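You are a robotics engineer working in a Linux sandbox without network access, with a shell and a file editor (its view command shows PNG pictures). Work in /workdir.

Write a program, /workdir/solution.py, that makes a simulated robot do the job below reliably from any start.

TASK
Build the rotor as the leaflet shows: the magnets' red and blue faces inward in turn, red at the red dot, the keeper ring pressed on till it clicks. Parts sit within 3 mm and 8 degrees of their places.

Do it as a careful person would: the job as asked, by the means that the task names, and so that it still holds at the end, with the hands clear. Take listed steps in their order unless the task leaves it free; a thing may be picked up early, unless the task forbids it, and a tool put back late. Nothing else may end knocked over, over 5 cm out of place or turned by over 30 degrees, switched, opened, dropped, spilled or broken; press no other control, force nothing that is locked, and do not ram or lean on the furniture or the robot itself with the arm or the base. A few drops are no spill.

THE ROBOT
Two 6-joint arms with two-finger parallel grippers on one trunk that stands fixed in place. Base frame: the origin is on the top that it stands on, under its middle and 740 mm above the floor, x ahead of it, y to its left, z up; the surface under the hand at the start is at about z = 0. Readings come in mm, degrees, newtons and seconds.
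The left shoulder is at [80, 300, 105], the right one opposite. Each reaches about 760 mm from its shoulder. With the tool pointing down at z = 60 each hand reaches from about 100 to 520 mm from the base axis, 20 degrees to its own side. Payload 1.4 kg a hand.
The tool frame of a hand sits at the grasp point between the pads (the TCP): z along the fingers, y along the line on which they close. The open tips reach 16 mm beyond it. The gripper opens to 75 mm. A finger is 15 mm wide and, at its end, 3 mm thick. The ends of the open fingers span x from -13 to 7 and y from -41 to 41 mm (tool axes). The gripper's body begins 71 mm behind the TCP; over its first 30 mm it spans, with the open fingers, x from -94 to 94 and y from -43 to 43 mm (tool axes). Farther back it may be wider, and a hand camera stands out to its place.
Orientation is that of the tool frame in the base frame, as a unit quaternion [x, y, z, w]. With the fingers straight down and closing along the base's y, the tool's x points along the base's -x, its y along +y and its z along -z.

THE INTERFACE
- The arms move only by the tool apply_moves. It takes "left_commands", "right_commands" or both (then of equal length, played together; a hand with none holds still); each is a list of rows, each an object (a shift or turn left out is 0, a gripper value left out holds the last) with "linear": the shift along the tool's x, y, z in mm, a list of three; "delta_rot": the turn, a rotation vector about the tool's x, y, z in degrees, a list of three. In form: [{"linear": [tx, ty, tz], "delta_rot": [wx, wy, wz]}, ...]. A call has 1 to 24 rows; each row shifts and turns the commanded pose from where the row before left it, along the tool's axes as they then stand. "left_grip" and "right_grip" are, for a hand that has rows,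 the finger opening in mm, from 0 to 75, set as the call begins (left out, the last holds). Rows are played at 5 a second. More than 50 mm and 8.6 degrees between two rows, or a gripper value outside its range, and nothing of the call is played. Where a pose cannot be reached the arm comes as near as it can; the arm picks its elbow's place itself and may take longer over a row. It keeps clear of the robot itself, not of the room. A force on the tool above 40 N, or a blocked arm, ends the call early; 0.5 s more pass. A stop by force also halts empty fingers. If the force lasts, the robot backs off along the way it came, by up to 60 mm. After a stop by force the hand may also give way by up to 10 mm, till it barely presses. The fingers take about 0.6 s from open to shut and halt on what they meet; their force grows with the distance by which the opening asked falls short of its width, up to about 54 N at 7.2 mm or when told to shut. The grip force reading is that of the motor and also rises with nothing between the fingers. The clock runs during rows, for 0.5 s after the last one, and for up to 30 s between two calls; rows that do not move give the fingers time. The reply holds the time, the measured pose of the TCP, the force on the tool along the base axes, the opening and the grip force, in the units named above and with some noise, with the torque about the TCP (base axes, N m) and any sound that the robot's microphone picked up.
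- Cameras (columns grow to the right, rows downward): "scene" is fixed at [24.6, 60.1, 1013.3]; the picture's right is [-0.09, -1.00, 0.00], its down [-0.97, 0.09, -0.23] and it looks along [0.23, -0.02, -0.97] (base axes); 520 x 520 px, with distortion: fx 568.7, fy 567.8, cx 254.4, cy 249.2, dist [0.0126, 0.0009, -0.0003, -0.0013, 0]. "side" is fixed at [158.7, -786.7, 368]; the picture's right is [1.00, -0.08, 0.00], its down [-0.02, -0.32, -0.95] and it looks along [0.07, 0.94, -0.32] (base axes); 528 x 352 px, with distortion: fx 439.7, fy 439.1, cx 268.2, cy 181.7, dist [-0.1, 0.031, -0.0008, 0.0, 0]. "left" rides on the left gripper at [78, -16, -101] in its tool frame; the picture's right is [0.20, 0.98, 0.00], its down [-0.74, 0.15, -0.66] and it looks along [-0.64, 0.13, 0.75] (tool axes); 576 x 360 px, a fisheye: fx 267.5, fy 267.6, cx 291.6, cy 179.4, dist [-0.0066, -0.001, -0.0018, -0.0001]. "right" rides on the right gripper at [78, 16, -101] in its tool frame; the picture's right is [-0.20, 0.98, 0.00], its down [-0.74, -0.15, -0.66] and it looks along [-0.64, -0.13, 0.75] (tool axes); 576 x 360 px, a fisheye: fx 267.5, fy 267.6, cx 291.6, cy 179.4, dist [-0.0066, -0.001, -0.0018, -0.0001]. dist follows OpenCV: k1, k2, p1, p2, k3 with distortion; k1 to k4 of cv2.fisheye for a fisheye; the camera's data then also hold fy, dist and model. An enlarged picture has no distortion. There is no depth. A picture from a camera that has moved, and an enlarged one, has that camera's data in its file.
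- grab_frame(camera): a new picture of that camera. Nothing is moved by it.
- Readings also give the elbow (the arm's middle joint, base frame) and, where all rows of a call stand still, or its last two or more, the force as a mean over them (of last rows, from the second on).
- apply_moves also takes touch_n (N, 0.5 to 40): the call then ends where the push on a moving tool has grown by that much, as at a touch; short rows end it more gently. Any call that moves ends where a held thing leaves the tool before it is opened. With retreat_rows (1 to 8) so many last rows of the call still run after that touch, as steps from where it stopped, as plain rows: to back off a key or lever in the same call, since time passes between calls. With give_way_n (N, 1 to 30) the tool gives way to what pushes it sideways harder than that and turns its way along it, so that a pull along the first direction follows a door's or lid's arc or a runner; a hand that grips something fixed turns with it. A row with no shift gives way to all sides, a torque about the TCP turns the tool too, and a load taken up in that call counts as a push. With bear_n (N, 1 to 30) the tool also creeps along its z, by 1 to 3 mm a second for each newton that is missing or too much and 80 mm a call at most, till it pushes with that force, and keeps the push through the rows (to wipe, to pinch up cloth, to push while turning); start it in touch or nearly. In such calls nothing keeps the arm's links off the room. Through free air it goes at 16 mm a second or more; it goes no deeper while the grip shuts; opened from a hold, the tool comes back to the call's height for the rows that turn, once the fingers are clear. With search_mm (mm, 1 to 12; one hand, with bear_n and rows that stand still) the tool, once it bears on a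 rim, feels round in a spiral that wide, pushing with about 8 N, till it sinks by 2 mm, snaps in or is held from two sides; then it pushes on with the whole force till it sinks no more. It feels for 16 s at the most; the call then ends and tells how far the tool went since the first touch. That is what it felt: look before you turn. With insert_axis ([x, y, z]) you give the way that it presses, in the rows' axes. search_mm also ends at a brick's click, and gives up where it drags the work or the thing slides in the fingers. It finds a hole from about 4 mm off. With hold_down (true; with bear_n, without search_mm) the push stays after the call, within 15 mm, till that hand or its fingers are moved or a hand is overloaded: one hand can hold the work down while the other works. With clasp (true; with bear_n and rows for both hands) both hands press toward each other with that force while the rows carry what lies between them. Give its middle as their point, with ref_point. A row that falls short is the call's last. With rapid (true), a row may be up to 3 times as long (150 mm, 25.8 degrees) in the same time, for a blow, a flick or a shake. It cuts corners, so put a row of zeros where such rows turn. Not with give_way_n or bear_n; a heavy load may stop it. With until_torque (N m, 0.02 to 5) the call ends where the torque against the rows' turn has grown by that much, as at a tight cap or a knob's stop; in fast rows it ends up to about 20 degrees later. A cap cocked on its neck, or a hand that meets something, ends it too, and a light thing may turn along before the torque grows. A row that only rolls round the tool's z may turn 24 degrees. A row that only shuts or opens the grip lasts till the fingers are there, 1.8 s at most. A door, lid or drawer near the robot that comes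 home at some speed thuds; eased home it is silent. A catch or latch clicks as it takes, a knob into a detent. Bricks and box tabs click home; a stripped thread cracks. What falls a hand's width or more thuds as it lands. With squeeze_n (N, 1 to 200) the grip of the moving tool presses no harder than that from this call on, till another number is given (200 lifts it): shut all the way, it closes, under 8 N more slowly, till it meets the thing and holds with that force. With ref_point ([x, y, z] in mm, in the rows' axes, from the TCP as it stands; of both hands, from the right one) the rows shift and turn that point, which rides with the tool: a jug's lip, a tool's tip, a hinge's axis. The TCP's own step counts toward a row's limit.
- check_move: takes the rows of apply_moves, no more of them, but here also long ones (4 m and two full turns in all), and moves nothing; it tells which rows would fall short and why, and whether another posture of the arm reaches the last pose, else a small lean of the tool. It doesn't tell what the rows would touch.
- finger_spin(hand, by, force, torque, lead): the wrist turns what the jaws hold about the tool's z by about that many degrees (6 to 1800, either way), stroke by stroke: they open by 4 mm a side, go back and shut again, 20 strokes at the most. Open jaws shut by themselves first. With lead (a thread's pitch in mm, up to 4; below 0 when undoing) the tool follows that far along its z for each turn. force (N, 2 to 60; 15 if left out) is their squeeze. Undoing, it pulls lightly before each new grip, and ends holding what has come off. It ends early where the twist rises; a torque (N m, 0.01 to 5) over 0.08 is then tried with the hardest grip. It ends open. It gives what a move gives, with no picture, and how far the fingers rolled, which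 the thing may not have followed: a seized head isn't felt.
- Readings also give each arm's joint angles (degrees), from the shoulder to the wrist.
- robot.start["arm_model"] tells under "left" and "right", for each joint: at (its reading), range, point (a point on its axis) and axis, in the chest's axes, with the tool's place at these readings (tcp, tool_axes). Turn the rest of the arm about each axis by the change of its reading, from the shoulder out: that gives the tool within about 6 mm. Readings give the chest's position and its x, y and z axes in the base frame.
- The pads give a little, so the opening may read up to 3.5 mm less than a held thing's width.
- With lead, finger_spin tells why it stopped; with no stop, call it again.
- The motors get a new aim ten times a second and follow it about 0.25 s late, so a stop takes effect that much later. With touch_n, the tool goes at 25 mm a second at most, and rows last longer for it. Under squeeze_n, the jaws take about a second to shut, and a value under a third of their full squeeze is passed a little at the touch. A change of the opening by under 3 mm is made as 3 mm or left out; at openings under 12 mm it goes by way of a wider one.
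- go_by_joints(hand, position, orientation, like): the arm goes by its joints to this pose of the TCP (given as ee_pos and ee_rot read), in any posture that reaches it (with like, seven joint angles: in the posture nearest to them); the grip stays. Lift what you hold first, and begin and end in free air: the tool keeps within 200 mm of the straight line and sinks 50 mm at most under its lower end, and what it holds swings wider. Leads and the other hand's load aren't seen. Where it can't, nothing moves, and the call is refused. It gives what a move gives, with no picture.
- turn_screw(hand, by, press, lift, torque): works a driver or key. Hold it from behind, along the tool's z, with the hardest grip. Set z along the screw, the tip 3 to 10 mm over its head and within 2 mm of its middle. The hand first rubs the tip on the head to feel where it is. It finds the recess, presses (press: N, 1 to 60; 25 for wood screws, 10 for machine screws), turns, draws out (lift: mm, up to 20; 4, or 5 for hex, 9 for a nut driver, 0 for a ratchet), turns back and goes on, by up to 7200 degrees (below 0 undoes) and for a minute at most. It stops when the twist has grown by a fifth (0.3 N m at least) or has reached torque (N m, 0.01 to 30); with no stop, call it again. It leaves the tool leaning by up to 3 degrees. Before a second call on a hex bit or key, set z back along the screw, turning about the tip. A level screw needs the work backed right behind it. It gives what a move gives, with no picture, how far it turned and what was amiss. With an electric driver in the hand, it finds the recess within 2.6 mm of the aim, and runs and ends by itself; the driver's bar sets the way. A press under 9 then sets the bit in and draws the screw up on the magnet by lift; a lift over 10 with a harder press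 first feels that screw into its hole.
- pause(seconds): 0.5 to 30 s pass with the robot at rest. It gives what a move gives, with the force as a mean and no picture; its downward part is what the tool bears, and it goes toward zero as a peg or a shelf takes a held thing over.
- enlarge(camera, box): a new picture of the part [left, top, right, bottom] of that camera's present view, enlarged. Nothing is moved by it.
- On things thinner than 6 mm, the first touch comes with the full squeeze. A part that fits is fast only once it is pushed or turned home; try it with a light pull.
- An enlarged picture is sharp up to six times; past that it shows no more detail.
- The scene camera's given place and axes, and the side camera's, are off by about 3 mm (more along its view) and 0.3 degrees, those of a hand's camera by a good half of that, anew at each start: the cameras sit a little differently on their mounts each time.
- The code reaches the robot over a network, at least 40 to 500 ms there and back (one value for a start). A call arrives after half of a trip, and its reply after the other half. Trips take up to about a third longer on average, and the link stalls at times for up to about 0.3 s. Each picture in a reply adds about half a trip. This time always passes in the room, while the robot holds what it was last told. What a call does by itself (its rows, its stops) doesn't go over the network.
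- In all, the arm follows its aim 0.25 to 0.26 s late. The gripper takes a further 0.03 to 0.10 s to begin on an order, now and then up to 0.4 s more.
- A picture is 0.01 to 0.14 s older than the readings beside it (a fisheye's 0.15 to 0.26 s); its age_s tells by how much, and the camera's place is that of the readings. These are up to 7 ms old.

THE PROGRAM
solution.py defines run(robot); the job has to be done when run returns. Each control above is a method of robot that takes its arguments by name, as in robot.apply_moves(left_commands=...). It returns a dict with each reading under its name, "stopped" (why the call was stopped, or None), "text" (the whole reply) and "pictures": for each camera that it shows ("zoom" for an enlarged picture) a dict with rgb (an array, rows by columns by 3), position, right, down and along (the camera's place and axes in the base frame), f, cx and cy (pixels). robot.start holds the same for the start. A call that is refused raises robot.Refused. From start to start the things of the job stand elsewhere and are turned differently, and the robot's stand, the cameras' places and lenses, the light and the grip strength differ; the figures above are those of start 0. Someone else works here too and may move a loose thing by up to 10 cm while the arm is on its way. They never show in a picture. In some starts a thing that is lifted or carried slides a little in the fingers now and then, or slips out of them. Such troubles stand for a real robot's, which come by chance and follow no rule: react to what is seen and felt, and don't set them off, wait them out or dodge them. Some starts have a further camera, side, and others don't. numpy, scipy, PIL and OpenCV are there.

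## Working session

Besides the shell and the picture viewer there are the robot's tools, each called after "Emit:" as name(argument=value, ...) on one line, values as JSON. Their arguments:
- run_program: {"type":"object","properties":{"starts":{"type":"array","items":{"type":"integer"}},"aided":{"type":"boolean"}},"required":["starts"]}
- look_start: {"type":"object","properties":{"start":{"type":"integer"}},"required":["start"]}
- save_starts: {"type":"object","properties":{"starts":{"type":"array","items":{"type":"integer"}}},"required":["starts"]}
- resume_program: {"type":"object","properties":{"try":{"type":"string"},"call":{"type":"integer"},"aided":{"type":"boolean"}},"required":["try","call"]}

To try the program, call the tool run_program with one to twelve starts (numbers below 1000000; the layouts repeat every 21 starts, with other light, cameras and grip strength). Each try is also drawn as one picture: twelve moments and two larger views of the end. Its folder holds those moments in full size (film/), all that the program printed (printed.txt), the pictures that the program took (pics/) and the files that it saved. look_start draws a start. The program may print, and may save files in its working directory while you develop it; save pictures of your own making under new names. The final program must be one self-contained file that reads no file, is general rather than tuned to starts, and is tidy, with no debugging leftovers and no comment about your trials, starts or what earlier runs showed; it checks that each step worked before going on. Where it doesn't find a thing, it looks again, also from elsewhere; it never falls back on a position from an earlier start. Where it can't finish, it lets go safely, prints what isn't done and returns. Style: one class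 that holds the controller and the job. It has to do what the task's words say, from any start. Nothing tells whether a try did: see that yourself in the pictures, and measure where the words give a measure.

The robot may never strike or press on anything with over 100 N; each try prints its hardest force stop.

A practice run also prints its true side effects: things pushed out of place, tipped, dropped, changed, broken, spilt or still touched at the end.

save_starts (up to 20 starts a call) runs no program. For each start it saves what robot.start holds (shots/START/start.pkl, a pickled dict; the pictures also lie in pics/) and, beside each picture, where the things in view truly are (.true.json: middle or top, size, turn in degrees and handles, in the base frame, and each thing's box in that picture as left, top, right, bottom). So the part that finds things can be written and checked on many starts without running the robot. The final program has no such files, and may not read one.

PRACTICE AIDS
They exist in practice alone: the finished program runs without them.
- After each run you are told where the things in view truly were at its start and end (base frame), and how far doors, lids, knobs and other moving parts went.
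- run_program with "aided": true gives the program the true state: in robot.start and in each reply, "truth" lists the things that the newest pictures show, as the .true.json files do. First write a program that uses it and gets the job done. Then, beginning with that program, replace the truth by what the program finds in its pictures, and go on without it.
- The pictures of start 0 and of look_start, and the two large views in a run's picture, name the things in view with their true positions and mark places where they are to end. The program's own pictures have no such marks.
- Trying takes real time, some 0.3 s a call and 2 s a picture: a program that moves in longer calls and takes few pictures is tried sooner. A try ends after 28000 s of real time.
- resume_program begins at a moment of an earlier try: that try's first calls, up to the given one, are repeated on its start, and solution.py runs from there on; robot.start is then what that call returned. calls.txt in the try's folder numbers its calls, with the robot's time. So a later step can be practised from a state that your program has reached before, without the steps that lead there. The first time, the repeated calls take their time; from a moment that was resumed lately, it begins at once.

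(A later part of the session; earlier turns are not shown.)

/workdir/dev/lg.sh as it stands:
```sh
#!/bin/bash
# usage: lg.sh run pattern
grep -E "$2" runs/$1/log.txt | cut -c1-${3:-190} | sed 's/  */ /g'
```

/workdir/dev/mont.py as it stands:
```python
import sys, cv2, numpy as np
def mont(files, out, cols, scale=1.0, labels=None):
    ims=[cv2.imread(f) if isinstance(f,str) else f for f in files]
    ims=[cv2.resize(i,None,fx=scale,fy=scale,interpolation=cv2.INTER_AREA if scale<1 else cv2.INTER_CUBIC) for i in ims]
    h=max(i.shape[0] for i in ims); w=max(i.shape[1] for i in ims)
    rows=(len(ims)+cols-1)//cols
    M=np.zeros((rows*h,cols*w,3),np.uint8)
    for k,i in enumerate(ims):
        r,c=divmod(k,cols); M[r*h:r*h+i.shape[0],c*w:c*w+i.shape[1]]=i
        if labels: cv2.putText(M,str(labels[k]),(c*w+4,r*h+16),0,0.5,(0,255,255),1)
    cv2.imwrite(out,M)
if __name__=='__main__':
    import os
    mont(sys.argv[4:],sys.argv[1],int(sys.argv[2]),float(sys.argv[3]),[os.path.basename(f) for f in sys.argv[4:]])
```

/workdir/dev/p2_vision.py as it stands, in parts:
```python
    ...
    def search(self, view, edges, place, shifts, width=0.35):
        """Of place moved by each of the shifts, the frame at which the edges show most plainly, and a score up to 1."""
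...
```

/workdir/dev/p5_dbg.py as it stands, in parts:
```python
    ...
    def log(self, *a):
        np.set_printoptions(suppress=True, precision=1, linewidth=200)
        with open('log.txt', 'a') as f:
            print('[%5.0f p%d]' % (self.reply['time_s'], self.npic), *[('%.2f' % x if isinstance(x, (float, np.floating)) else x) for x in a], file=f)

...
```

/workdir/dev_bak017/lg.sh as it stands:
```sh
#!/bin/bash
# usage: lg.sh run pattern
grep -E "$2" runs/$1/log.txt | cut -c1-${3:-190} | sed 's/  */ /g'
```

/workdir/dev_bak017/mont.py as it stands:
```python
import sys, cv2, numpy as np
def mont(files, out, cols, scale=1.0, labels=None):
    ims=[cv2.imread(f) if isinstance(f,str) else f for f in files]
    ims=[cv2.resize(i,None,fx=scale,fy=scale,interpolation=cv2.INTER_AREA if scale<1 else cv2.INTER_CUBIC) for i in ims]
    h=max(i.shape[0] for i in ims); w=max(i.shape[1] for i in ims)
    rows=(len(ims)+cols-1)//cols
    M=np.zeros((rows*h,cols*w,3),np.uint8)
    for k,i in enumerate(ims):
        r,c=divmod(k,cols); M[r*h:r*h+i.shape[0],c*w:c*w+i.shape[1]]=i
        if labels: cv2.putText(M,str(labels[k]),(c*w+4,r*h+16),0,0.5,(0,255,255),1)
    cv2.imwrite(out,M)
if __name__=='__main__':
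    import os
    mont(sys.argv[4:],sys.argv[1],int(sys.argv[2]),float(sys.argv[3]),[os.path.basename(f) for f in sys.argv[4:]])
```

```bash
cd /workdir && dev/lg.sh 019_start16 '\] (mid|low|BLOCKED|MISSED|pocket|plan 0)' | sed 's/^\[ *\([0-9]*\) p[0-9]*\]/\1/' | grep -v low0 | tr '\n' '|' | cut -c1-3600; echo; echo; dev/lg.sh 019_start8 '\] (mid|low|BLOCKED|MISSED|pocket|plan 0)' | sed 's/^\[ *\([0-9]*\) p[0-9]*\]/\1/' | grep -v low0 | tr '\n' '|' | cut -c1-3300
```

```text
75 plan 0:l0(0) 2:l0(0) 4:l0(0) 6:r0(0) 8:r0(0) 1:l0(0) 3:l0(0) 5:r0(0) 7:r0(0) 9:l-7(2)|106 mid [ 1.5 1.3 23.1]|108 low [-0.2 -0.4 11.8] 42.91|109 low [-0.1 -0.5 10.6] 41.70|109 BLOCKED|117 mid [ 1.3 0.1 21.4]|118 low [ 0.3 -0.1 11.1] 41.63|120 low [ 0.3 -0. 11. ] 41.49|124 pocket 0 0.95 0.91 [-0.4 0.8 -0.3]|152 mid [ 2. 0. 21.1]|154 low [-0.1 -0.2 9.1] 42.41|156 low [0.2 0.1 7.3] 40.66|161 pocket 2 0.98 0.88 [-0.4 0.2 -0.4]|185 mid [ 1.2 0.1 19.6]|186 low [0.1 0.4 8.1] 41.60|191 pocket 4 0.99 1.00 [-0.6 -0.2 -0.3]|229 mid [ 0.9 -0.2 18.9]|231 low [-0.7 -0.7 9.9] 42.05|233 low [-0.4 -1. 9.8] 41.95|233 BLOCKED|241 mid [ 2.7 -0.5 22.3]|243 low [-0.3 -0.1 9.1] 42.03|244 low [-0.6 -0.3 9.6] 42.47|244 BLOCKED|251 mid [ 2.5 0.2 21.5]|253 low [-0.6 0.2 8.6] 41.91|258 pocket 6 0.99 0.97 [-0.6 0.2 -0.2]|286 mid [ 2.4 0. 20.4]|288 low [ 0.1 0.1 10.9] 42.18|290 low [-0. 0.6 10.8] 42.04|290 BLOCKED|303 mid [ 1.6 -0.2 18.3]|305 low [ 0.2 0.6 11. ] 41.94|306 low [-0.1 0.5 10.8] 41.72|306 BLOCKED|314 mid [ 2.1 -0.3 20.8]|316 low [ 0.4 0.4 10.8] 41.62|318 low [ 0.6 0.5 11. ] 41.84|318 BLOCKED|326 mid [ 1.7 -0.3 18.8]|327 low [ 0.5 0.6 10.7] 41.69|329 low [ 0.6 0.2 10.5] 41.51|329 BLOCKED|331 MISSED a magnet does not go into its pocket|385 mid [ 1.9 -0.9 21.9]|387 low [-0.1 -0.2 10.8] 41.89|389 low [-0. 0.2 10.6]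 41.69|389 BLOCKED|398 mid [ 1.5 -1.3 22.2]|400 low [ 0.8 0.5 10.9] 41.85|401 low [ 0.9 -0.2 10.9] 41.86|401 BLOCKED|407 mid [ 2. -1. 20.8]|409 low [ 0.2 0.5 11. ] 41.97|411 low [ 0.1 0.6 10.8] 41.79|411 BLOCKED|422 mid [ 1.2 -0.9 19.2]|424 low [ 0.6 0.5 10.5] 41.32|428 pocket 8 0.95 0.91 [-0.4 -0.7 -0.3]|459 mid [-1.6 -0.1 21.6]|461 low [ 0.4 -0.1 10.3] 41.54|462 low [ 0.6 -0. 10.3] 41.47|467 pocket 1 0.98 1.00 [ 0.2 -0.8 -0.2]|489 mid [-1.6 -1.3 21.1]|491 low [0.1 0. 8.5] 41.74|496 pocket 3 0.98 0.94 [ 0.1 -0.3 0.1]|525 mid [-1.8 0.4 22. ]|527 low [-0.1 -0. 8.5] 40.87|532 pocket 5 0.98 0.94 [ 0.4 -0.2 -0.2]|555 mid [-2. -1. 18.9]|557 low [-0. -0.4 10.5] 41.87|558 low [-0.1 -0.5 10.4] 41.81|558 BLOCKED|563 mid [-1.9 -0.4 18.4]|565 low [-0.6 -0.4 9.7] 41.19|569 pocket 7 0.96 0.91 [ 0.3 0.8 -0.3]|599 mid [-0.8 -0.5 21.7]|601 low [-0. 0.8 8.9] 42.12|606 pocket 9 0.97 0.94 [ 0.4 -0.3 -0.1]|


76 plan 0:r0(0) 2:l0(0) 4:l0(0) 6:l0(0) 8:l0(0) 1:l0(0) 3:r0(0) 5:r0(0) 7:r0(0) 9:r0(0)|110 mid [ 1.2 -1.5 21.5]|112 low [ 0.8 -0.3 7.1] 41.28|117 pocket 0 0.97 0.91 [-0.1 -1.1 -0.4]|154 mid [ 2. -1. 18.3]|156 low [-0.2 -0.5 9.8] 41.24|161 pocket 2 0.89 0.85 [-0.9 0.3 -0.1]|184 mid [ 1.3 -0.5 19.5]|186 low [ 0.5 -0.2 8.9] 41.76|191 pocket 4 0.96 0.91 [-0. -0.2 -0.3]|219 mid [ 1.2 -1.7 21.2]|221 low [ 1.8 -2. 17.2] 47.41|221 BLOCKED|227 mid [ 1.4 -0.5 20.4]|229 low [-0.2 0.9 11.5] 42.05|231 low [-0.3 0.8 11.4] 41.97|231 BLOCKED|245 mid [ 1.5 1.7 20.7]|247 low [ 0.8 0.5 12.9] 44.11|249 low [-0.4 0.6 10.7] 41.86|249 BLOCKED|272 mid [ 1.7 0.9 18.9]|274 low [0.1 0.4 9.9] 41.47|279 pocket 6 0.94 0.97 [-0.3 -0.3 -0.1]|315 mid [ 1.3 -0.8 20. ]|317 low [-0.8 0.2 9.4] 42.06|319 low [-0.5 0.2 8.9] 41.51|325 pocket 8 0.94 0.91 [-1. 0.5 -0.2]|369 mid [-3.1 0.7 18.5]|371 low [0.3 0.3 8. ] 41.85|377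 pocket 1 0.93 0.91 [ 0.4 -0.6 0. ]|413 mid [-1.5 1. 19.4]|416 low [-2.1 0.2 14.3] 50.22|418 low [-1.8 0.2 14.3] 50.28|418 BLOCKED|428 mid [-1. -1.4 24.6]|431 low [1. 0.8 6.1] 40.75|436 pocket 3 0.97 0.94 [ 1.1 -0.2 -0.1]|474 mid [-0.1 -1.2 22. ]|476 low [0.2 0. 8.2] 41.10|481 pocket 5 0.97 0.97 [ 0.7 -0.3 -0.1]|514 mid [-2. 0.8 19.8]|516 low [-0. -0.7 9.8] 41.93|518 low [ 0. -0.7 9.5] 41.66|518 BLOCKED|524 mid [-2. -0.6 21. ]|525 low [-0. 0.1 9.6] 41.69|527 low [-0.2 -0.2 9.8] 41.81|527 BLOCKED|533 mid [-1.3 -0.7 18.2]|534 low [-0.4 0.4 9.7] 41.77|536 low [-0.2 0.2 9.8] 41.90|536 BLOCKED|544 mid [-1.7 0.8 20.2]|546 low [-0.5 -0.5 9.5] 41.68|548 low [-0. -0.3 9.6] 41.75|548 BLOCKED|550 MISSED a magnet does not go into its pocket|604 mid [-0.6 -1.4 18.8]|605 low [-0.1 -0.2 6.5] 41.47|610 pocket 7 0.93 0.94 [-0.5 0.5 -0.2]|637 mid [-2.3 0.8 19.9]|639 low [-0.5 -0.8 9.9] 41.48|645 pocket 9 0.95 0.91 [-0.4 0.8 -0.1]|
```

```bash
cd /workdir && dev/lg.sh 019_start16 '^\[ *(28[2-9]|29[0-1]) ' 140
```

```text
[ 282 p90] mv r 2 tip [339.7 -2.2 67.4] tilt [ 0.4 -0.4] yaw 18.3 w 3.90 F [-2.5, -1.9, 1.1] 
[ 283 p90] mv r 2 tip [337.7 -4.7 65.9] tilt [-0.3 0.2] yaw 18.4 w 3.90 F [-0.7, -0.9, -0.6] 
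[ 284 p90] mv r 2 tip [339.8 -2.1 66. ] tilt [ 0.2 -0.4] yaw 18.2 w 3.90 F [0.6, 1.2, -0.6] 
[ 284 p90] settle 3 [ 0.8 1.8 -0.2] bias [-0. -0.3 0. 0.1 0. 0. ]
[ 284 p91] fit [ 0.1 0. -0.1 0. -0. -0.1] q 0.98 n 54
[ 284 p91] held 0.98 moved [-0.5 0. -0.1] [ 0. -0. -0.1]
[ 284 p92] fit [-0. 0.9 -0.1 0.2 0. 0.1] q 0.92 n 178
[ 284 p92] register [ 0. -0.9 0.1] [-0.2 -0. -0.1]
[ 284 p92] line_up [ 1.1 0.4 -0.2] True
[ 286 p92] mv r 5 tip [338.5 -2.9 51.7] tilt [-0.1 -0. ] yaw 18.7 w 3.90 F [2.2, 0.8, 0.5] 
[ 286 p92] mid [ 2.4 0. 20.4]
[ 288 p92] mv r 6 tip [340.5 -4.6 42.3] tilt [ 0.2 -0.3] yaw 18.5 w 3.90 F [2.8, 4.1, 1.4] 
[ 288 p92] low0 [ 0.2 -1.3 11. ] 42.28
[ 288 p93] fit [ 1.3 0.6 0.1 0.1 -0.1 -0.1] q 1.00 n 169
[ 288 p93] register [-1.3 -0.6 -0.1] [-0.1 0.1 0.1]
[ 288 p93] low [ 0.1 0.1 10.9] 42.18
[ 290 p93] mv r 4 tip [338.8 -5. 41.1] tilt [ 0.1 -0.2] yaw 18.5 w 3.90 F [-2.9, -2.2, 5.0] 
[ 290 p93] low0 [0.4 0.4 9.8] 41.06
[ 290 p94] fit [ 0. 0.5 -1. -0.1 -0. -0. ] q 1.00 n 169
[ 290 p94] register [-0. -0.5 1. ] [0.1 0. 0. ]
[ 290 p94] low [-0. 0.6 10.8] 42.04
[ 290 p94] BLOCKED
```

```bash
cd /workdir && dev/lg.sh 019_start10 '^\[ *(26[4-9]|27[0-9]|28[0-9]|3[0-2][0-9]) .*\] (held|low |mid|BLOCK|pocket|line_up)' | sed 's/^\[ *\([0-9]*\) \(p[0-9]*\)\]/\1 \2/' | tr '\n' '|'; python3 dev/mont.py dev/m.png 4 0.5 runs/019_start10/fit_080_0.jpg runs/019_start10/fit_082_0.jpg runs/019_start10/fit_090_0.jpg runs/019_start10/fit_092_0.jpg;  dev/lg.sh 019_start11 '^\[ *(45[0-9]|46[0-9]|47[0-9]|48[0-9]|49[0-9]) .*(find|see|MISS|plan|held| mv r (8|10|6))' 130; dev/lg.sh 019_start17 '^\[ *(3[5-9]|4[0-9]|5[0-9]|6[0-9]) .*(find|see|MISS|plan|held| mv l (8|10|6))' 130
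```

```text
271 p80 held 0.62 moved [ 1. -1.3 -4.2] [ 1.2 -1.7 0.3]|275 p82 held 0.94 moved [ 0.3 -0. 0.1] [ 0.1 -0.2 -0.1]|275 p83 line_up [-0.5 -1.3 1.2] True|278 p84 held 0.98 moved [-0. 0.3 0.2] [-0. 0.1 -0.1]|278 p85 line_up [-1.6 1.5 -1.2] True|279 p86 held 0.96 moved [-0.1 -0.1 0.1] [-0.1 0. 0. ]|279 p87 line_up [-0.7 0.3 -0.1] True|281 p87 mid [-2.3 0. 21.7]|284 p88 low [-1.2 0.9 13.6] 53.93|286 p89 low [-1.2 0.4 13.8] 54.00|286 p89 BLOCKED|288 p90 held 0.48 moved [-0.9 1.3 -1.2] [-8.7 -0. -0.1]|301 p98 held 0.76 moved [-0.1 -0.1 0.3] [0.5 0.1 0. ]|301 p99 line_up [-3.2 3.3 -7.5] True|305 p100 held 0.74 moved [-0.1 0.1 0.4] [0.3 0. 0. ]|305 p101 line_up [-3.5 3. -7.3] True|306 p101 mid [-2.1 2.2 15.1]|308 p102 low [-1.8 3.1 12.9] 51.49|310 p103 low [-1.3 3.3 13. ] 51.67|310 p103 BLOCKED|317 p104 held 0.62 moved [ 0.6 -0.1 0.1] [-0.2 0.4 -0.3]|320 p106 held 0.71 moved [-1. 0.4 0.3] [ 0.3 -0.1 0.2]|320 p107 line_up [ -4.4 1.9 -10.8] True|323 p108 held 0.74 moved [ 0.8 -1.6 -0.2] [8.5 1.7 0.3]|323 p109 line_up [-4.5 2.5 -7.4] True|327 p110 held 0.96 moved [0.3 0.5 0.3] [0. 0. 0.2]|327 p111 line_up [-8. 7.8 4.2] True|[ 452 p130] see keeper 1.00 0.90 [ 0.5 -6.8 -0.2]
[ 454 p130] mv r 6 tip [ 364.5 -185.7 24.5] tilt [ 0. -0.2] yaw -69.0 w 43.90 F [0.2, -0.2, 1.0] 
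[ 454 p131] see keeper 0.99 0.84 [ 0.1 -1. -0.9]
[ 458 p131] mv r 6 tip [ 364. -187.2 4.1] tilt [ 0. -0.] yaw -69.0 w 43.90 F [0.2, 0.4, 1.0] 
[ 460 p131] mv r 6 tip [ 364.4 -186.9 2.7] tilt [0.1 0.1] yaw -69.1 w 15.80 F [0.8, 0.4, 4.1] 
[ 465 p131] mv r 10 tip [303.4 -56. 71.8] tilt [0.4 0.2] yaw -59.2 w 0.00 F [0.3, 1.4, 0.8] stopped in row 7 (right hand): th
[ 465 p131] MISSED a part slipped out of the fingers
[ 474 p132] find keeper 0.98 [354. -82. 0.]
[ 474 p132] plan keeper 4.73 right -143.43 215.93
[ 482 p133] see keeper 0.89 0.50 [ 3.1 -2.2 5.3]
[ 484 p133] mv r 6 tip [ 310.8 -112.3 22.9] tilt [0. 0.1] yaw -53.7 w 43.90 F [0.0, 0.6, 1.6] 
[ 484 p134] see keeper 0.92 0.44 [ 1.2 -1.4 1.9]
[ 487 p134] mv r 6 tip [ 312.7 -113.2 3.3] tilt [-0. -0.] yaw -53.3 w 43.90 F [0.5, -0.2, 1.8] 
[ 489 p134] mv r 6 tip [ 312.4 -113.6 1.3] tilt [-0.1 0.3] yaw -53.3 w 15.10 F [0.0, 0.0, 2.5] 
[ 494 p134] mv r 8 tip [273.9 3.8 69.9] tilt [-0.2 0.2] yaw -53.6 w 15.10 F [-1.4, -2.7, -2.2] 
[ 494 p135] held 0.91 moved [ 0.1 -2.7 0.9] [-5.1 4.4 0. ]
[ 496 p136] held 0.95 moved [ 0.3 -0.2 -0.4] [-0.1 0.1 0. ]
[ 35 p11] see ring 0.83 0.81 [0.2 2.5 0.3]
[ 39 p11] mv l 8 tip [338.7 246.2 12.9] tilt [-0.1 0.5] yaw 79.4 w 33.10 F [-0.3, -0.4, 0.6] 
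[ 42 p11] mv l 6 tip [339.3 245.8 12.1] tilt [-0.3 0.2] yaw 79.3 w 7.00 F [0.1, -0.2, 0.4] 
[ 44 p11] mv l 10 tip [339.6 246.4 47.9] tilt [ 0.1 -0.1] yaw 79.3 w 0.00 F [0.3, -0.8, -1.0] stopped in row 6 (left hand): t
[ 44 p11] MISSED a part slipped out of the fingers
[ 53 p12] find ring 0.94 [388. 240. 0.]
[ 53 p12] plan ring 3.54 left 169.65 136.92
[ 61 p13] see ring 0.83 0.84 [-3.4 1.9 -0.2]
[ 64 p14] see ring 0.83 0.80 [ 0. 1.9 -0. ]
[ 68 p14] mv l 8 tip [330. 246.5 14. ] tilt [ 0.1 -0.1] yaw 79.8 w 33.10 F [0.6, -0.3, 1.5] 
```

View /workdir/dev/m.png

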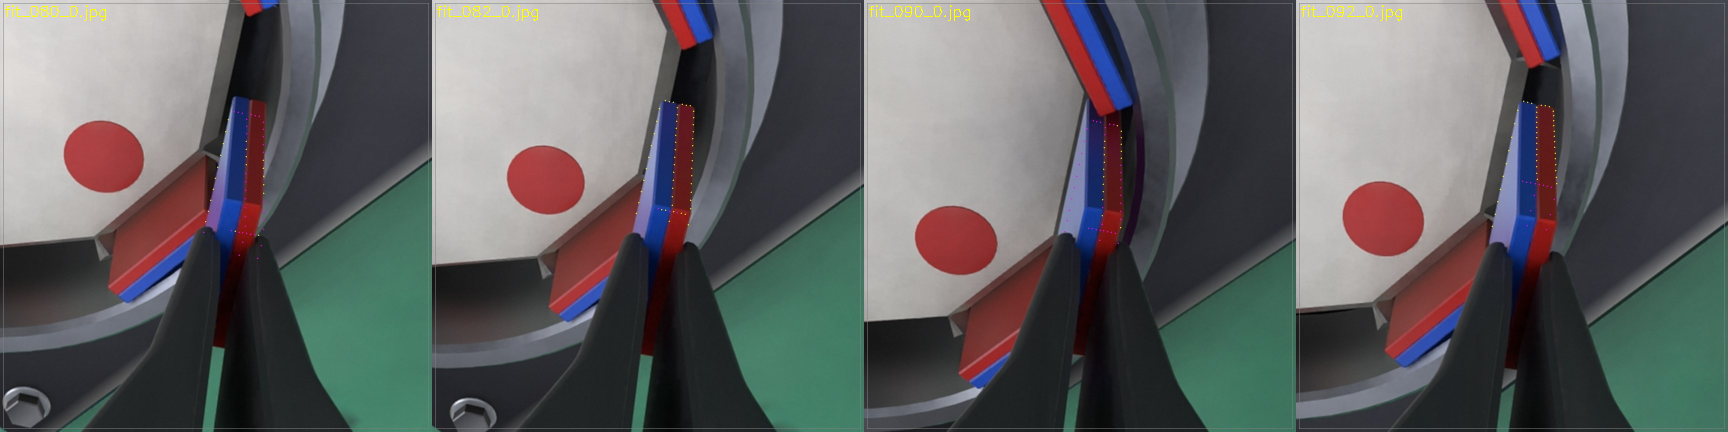

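```bash
cd /workdir && dev/lg.sh 019_start10 '^\[ *(25[6-9]|26[0-9]|27[01]|28[1-8]|32[7-9]|3[3-6][0-9]) .*\] +(held|low |mid|BLOCK|pocket|line_up|MISS|mv . ([3-9]|[0-9][0-9]) )' 125 | sed 's/tilt \[[^]]*\]//'; grep -E "p80\] fit" runs/019_start10/log.txt | sed 's/  */ /g'; python3 dev/mont.py dev/m.png 4 0.5 runs/019_start10/fit_080_{1,2,4}.jpg runs/019_start10/fit_110_0.jpg
```

```text
[ 260 p79] mv l 5 tip [241. 335.3 26.7]  yaw 90.2 w 24.00 F [0.2, -0.3, 0.3] 
[ 263 p79] mv l 6 tip [243.6 333.6 31.7]  yaw 89.6 w 3.70 F [-0.1, 0.2, 0.1] 
[ 266 p79] mv l 7 tip [243.8 332.7 72.7]  yaw 89.4 w 3.70 F [1.0, 1.2, -2.7] 
[ 271 p79] mv l 24 tip [363.7 55.3 71.2]  yaw -54.3 w 3.70 F [-3.3, 4.1, -1.2] 
[ 271 p80] held 0.62 moved [ 1. -1.3 -4.2] [ 1.2 -1.7 0.3]
[ 281 p87] mv l 5 tip [360.7 56.7 62.3]  yaw -54.4 w 3.70 F [1.2, -1.9, 0.5] 
[ 281 p87] mid [-2.3 0. 21.7]
[ 284 p87] mv l 9 tip [360.9 57.7 53.3]  yaw -54.3 w 3.70 F [0.9, -1.9, 10.6] 
[ 284 p88] low [-1.2 0.9 13.6] 53.93
[ 286 p88] mv l 8 tip [360.9 58. 54. ]  yaw -54.3 w 3.70 F [2.1, -3.0, 11.5] 
[ 286 p89] low [-1.2 0.4 13.8] 54.00
[ 286 p89] BLOCKED
[ 288 p89] mv l 4 tip [359.3 59.7 62.7]  yaw -54.3 w 3.70 F [2.0, -1.7, -2.2] 
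[ 288 p90] held 0.48 moved [-0.9 1.3 -1.2] [-8.7 -0. -0.1]
[ 327 p110] held 0.96 moved [0.3 0.5 0.3] [0. 0. 0.2]
[ 327 p111] line_up [-8. 7.8 4.2] True
[ 328 p111] mv l 3 tip [355.1 61.5 75.7]  yaw -54.3 w 3.70 F [-1.0, -0.1, 0.1] 
[ 330 p112] held 1.00 moved [-0.4 -0. 0.3] [-0. 0.1 0.1]
[ 330 p113] line_up [-4.8 4. 2.5] True
[ 334 p114] held 1.00 moved [0.1 0.2 0.2] [-0. -0. 0.]
[ 334 p115] line_up [-0.3 -0.2 0.5] True
[ 336 p115] mv l 5 tip [361.7 56.8 56.8]  yaw -54.4 w 3.70 F [-3.7, 1.6, -1.1] 
[ 336 p115] mid [-1.8 0.9 18.7]
[ 338 p115] mv l 7 tip [363.9 57.1 41.9]  yaw -54.7 w 3.70 F [-0.7, 0.1, 1.5] 
[ 338 p116] low [ 0.4 -0.4 4.3] 42.13
[ 341 p116] mv l 4 tip [362.6 58.1 43.5]  yaw -55.0 w 13.60 F [0.7, -0.6, -0.8] 
[ 342 p116] mv l 4 tip [359.8 59.7 77.4]  yaw -55.2 w 13.60 F [1.5, -1.4, -0.4] 
[ 344 p118] pocket 1 0.97 0.94 [ 0.6 -0.8 -0.3]
[ 348 p118] mv l 16 tip [244.6 295.4 74.5]  yaw -90.0 w 23.80 F [1.9, -2.1, 0.6] 
[ 350 p119] mv l 5 tip [241.7 294.8 43.3]  yaw -90.3 w 23.80 F [0.2, 1.0, 0.9] 
[ 356 p120] mv l 5 tip [241.6 294.1 26.1]  yaw -90.3 w 23.80 F [-0.1, 0.3, 0.6] 
[ 358 p120] mv l 6 tip [242.2 294.2 25.7]  yaw -90.3 w 4.00 F [-0.3, 0.8, 2.0] 
[ 360 p120] mv l 8 tip [243. 293.4 73.3]  yaw -90.3 w 4.00 F [0.3, 0.4, -2.6] 
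[ 363 p120] mv l 13 tip [311.7 71.2 71.4]  yaw -162.4 w 4.00 F [-0.8, 2.5, -0.3] 
[ 363 p121] held 0.94 moved [-0.3 -0.5 -0.8] [-0. 0.2 0.4]
[ 364 p123] held 0.96 moved [ 0.1 0.6 -0.6] [-0.1 -0.2 0.2]
[ 364 p124] line_up [-0.5 0.3 -1.8] True
[ 366 p124] mv l 5 tip [311.8 72.3 51.7]  yaw -162.8 w 4.00 F [-0.2, -0.4, 1.1] 
[ 366 p124] mid [-2. 0.3 19.6]
[ 368 p124] mv l 6 tip [311.8 74.5 40.3]  yaw -162.7 w 4.00 F [-0.1, 0.2, 1.3] 
[ 368 p125] low [-0.5 0.5 8.5] 40.56
[ 271 p80] fit [-0.2 -0.2 0.3 3. -0.4 0.3] q 0.37 n 57
[ 271 p80] fit [-0.5 -0.4 -0.2 1.2 -1.7 0.3] q 0.77 n 57
[ 271 p80] fit [-0.2 -0.2 0.2 0.8 -0.6 0.9] q 0.73 n 60
[ 271 p80] fit [ 0. -0.2 0.2 0.6 -0.2 -0.2] q 0.34 n 53
[ 271 p80] fit [-0.3 -0.6 1. 1.8 -1.6 0.2] q 0.70 n 61
[ 271 p80] fit [ 0.3 0.1 0.4 -0.8 0.4 -0.2] q 0.32 n 63
[ 271 p80] fit [ 0.1 -0.1 0.3 1.1 -0.2 -0.2] q 0.16 n 51
[ 271 p80] fit [-0.1 -0. -0.2 -0. -0. 0. ] q 0.19 n 64
[ 271 p80] fit [ 0.1 0. -0. -0.4 -0.2 -0.1] q 0.40 n 25
```

View /workdir/dev/m.png

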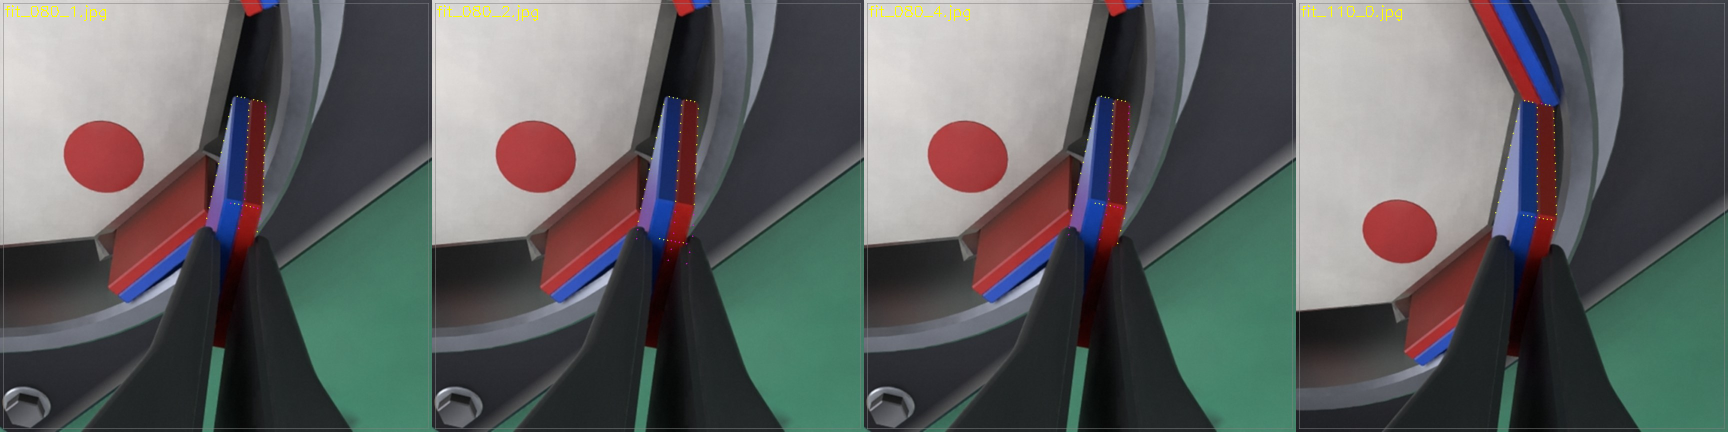

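```bash
cd /workdir && dev/lg.sh 019_start10 '^\[ *(25[2-9]|26[0-3]) ' 140; cat > dev/t_settle.py <<'EOF'
import re,glob,numpy as np
E={}
for f in glob.glob('runs/019_start*/log.txt'):
    L=open(f).read().split('\n')
    for i,l in enumerate(L):
        m=re.search(r'settle (\d) \[(.*?)\]',l)
        if m and re.search(r'mv . 6 .* w [34]\.',L[i+1]):
            E.setdefault(int(m[1]),[]).append(np.array(m[2].split(),float))
for k,v in sorted(E.items()):
    v=np.array(v); print(k,len(v),v.mean(0).round(1),v.std(0).round(1),v[:,2].min(),v[:,2].max())
EOF
python3 dev/t_settle.py
```

```text
[ 253 p77] mv l 16 tip [243.5 332.4 74. ] tilt [ 0.1 -0.5] yaw 89.6 w 24.00 F [2.0, 1.4, 0.8] 
[ 253 p78] fit [-3.1 0.6 0.7 -0.1 0.2 -0. ] q 0.13 n 162
[ 253 p78] fit [-8.1 6.8 -0.3 0.6 1. 0.1] q 1.00 n 166
[ 253 p78] register [ 8.1 -6.8 0.5] [-0.7 -1. -0.1]
[ 255 p78] mv l 5 tip [241.6 334.4 42.2] tilt [-0.4 0.6] yaw 89.6 w 24.00 F [-0.3, -0.4, 0.6] 
[ 255 p78] settle 1 [-0.8 0.2 -2.8] bias [ 0.3 -0.8 0.1 0. 0.1 0.3]
[ 255 p79] fit [-1. 1.9 -0.8 0.3 0.3 0.2] q 0.99 n 157
[ 255 p79] register [ 1. -1.9 0.8] [-0.3 -0.2 -0.2]
[ 256 p79] mv l 2 tip [243.8 334.8 44. ] tilt [ 0.3 -0.7] yaw 89.9 w 24.00 F [2.0, 0.0, 1.9] 
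[ 257 p79] mv l 2 tip [242.8 332.8 41.4] tilt [-0.1 0.2] yaw 89.3 w 24.00 F [-0.3, 0.0, 0.1] 
[ 258 p79] mv l 2 tip [243.7 334.2 43.6] tilt [ 0.2 -0.5] yaw 89.8 w 24.00 F [0.2, 0.8, -0.7] 
[ 259 p79] mv l 2 tip [242.4 333.7 41.2] tilt [-0.1 0.3] yaw 89.6 w 24.00 F [0.0, 0.6, 1.0] 
[ 259 p79] settle 4 [ 0. -0.5 -0.8] bias [ 0. -0.7 0.2 0.1 0.2 0.2]
[ 260 p79] mv l 5 tip [241. 335.3 26.7] tilt [-0.2 0.4] yaw 90.2 w 24.00 F [0.2, -0.3, 0.3] 
[ 261 p79] mv l 2 tip [244.5 333.9 31.4] tilt [ 0.3 -1. ] yaw 89.6 w 24.00 F [-0.1, 0.9, -1.2] 
[ 261 p79] settle 2 [ 1.7 -0.5 3.4] bias [ 0.1 -0.4 0.2 0. 0.2 0.1]
[ 263 p79] mv l 6 tip [243.6 333.6 31.7] tilt [ 0.5 -0.8] yaw 89.6 w 3.70 F [-0.1, 0.2, 0.1] 
1 82 [-0.1  0.1 -0.6] [0.6 0.5 0.8] -2.3 1.1
2 20 [ 0.4 -0.1  1.4] [0.9 0.8 1. ] -0.7 3.4
```

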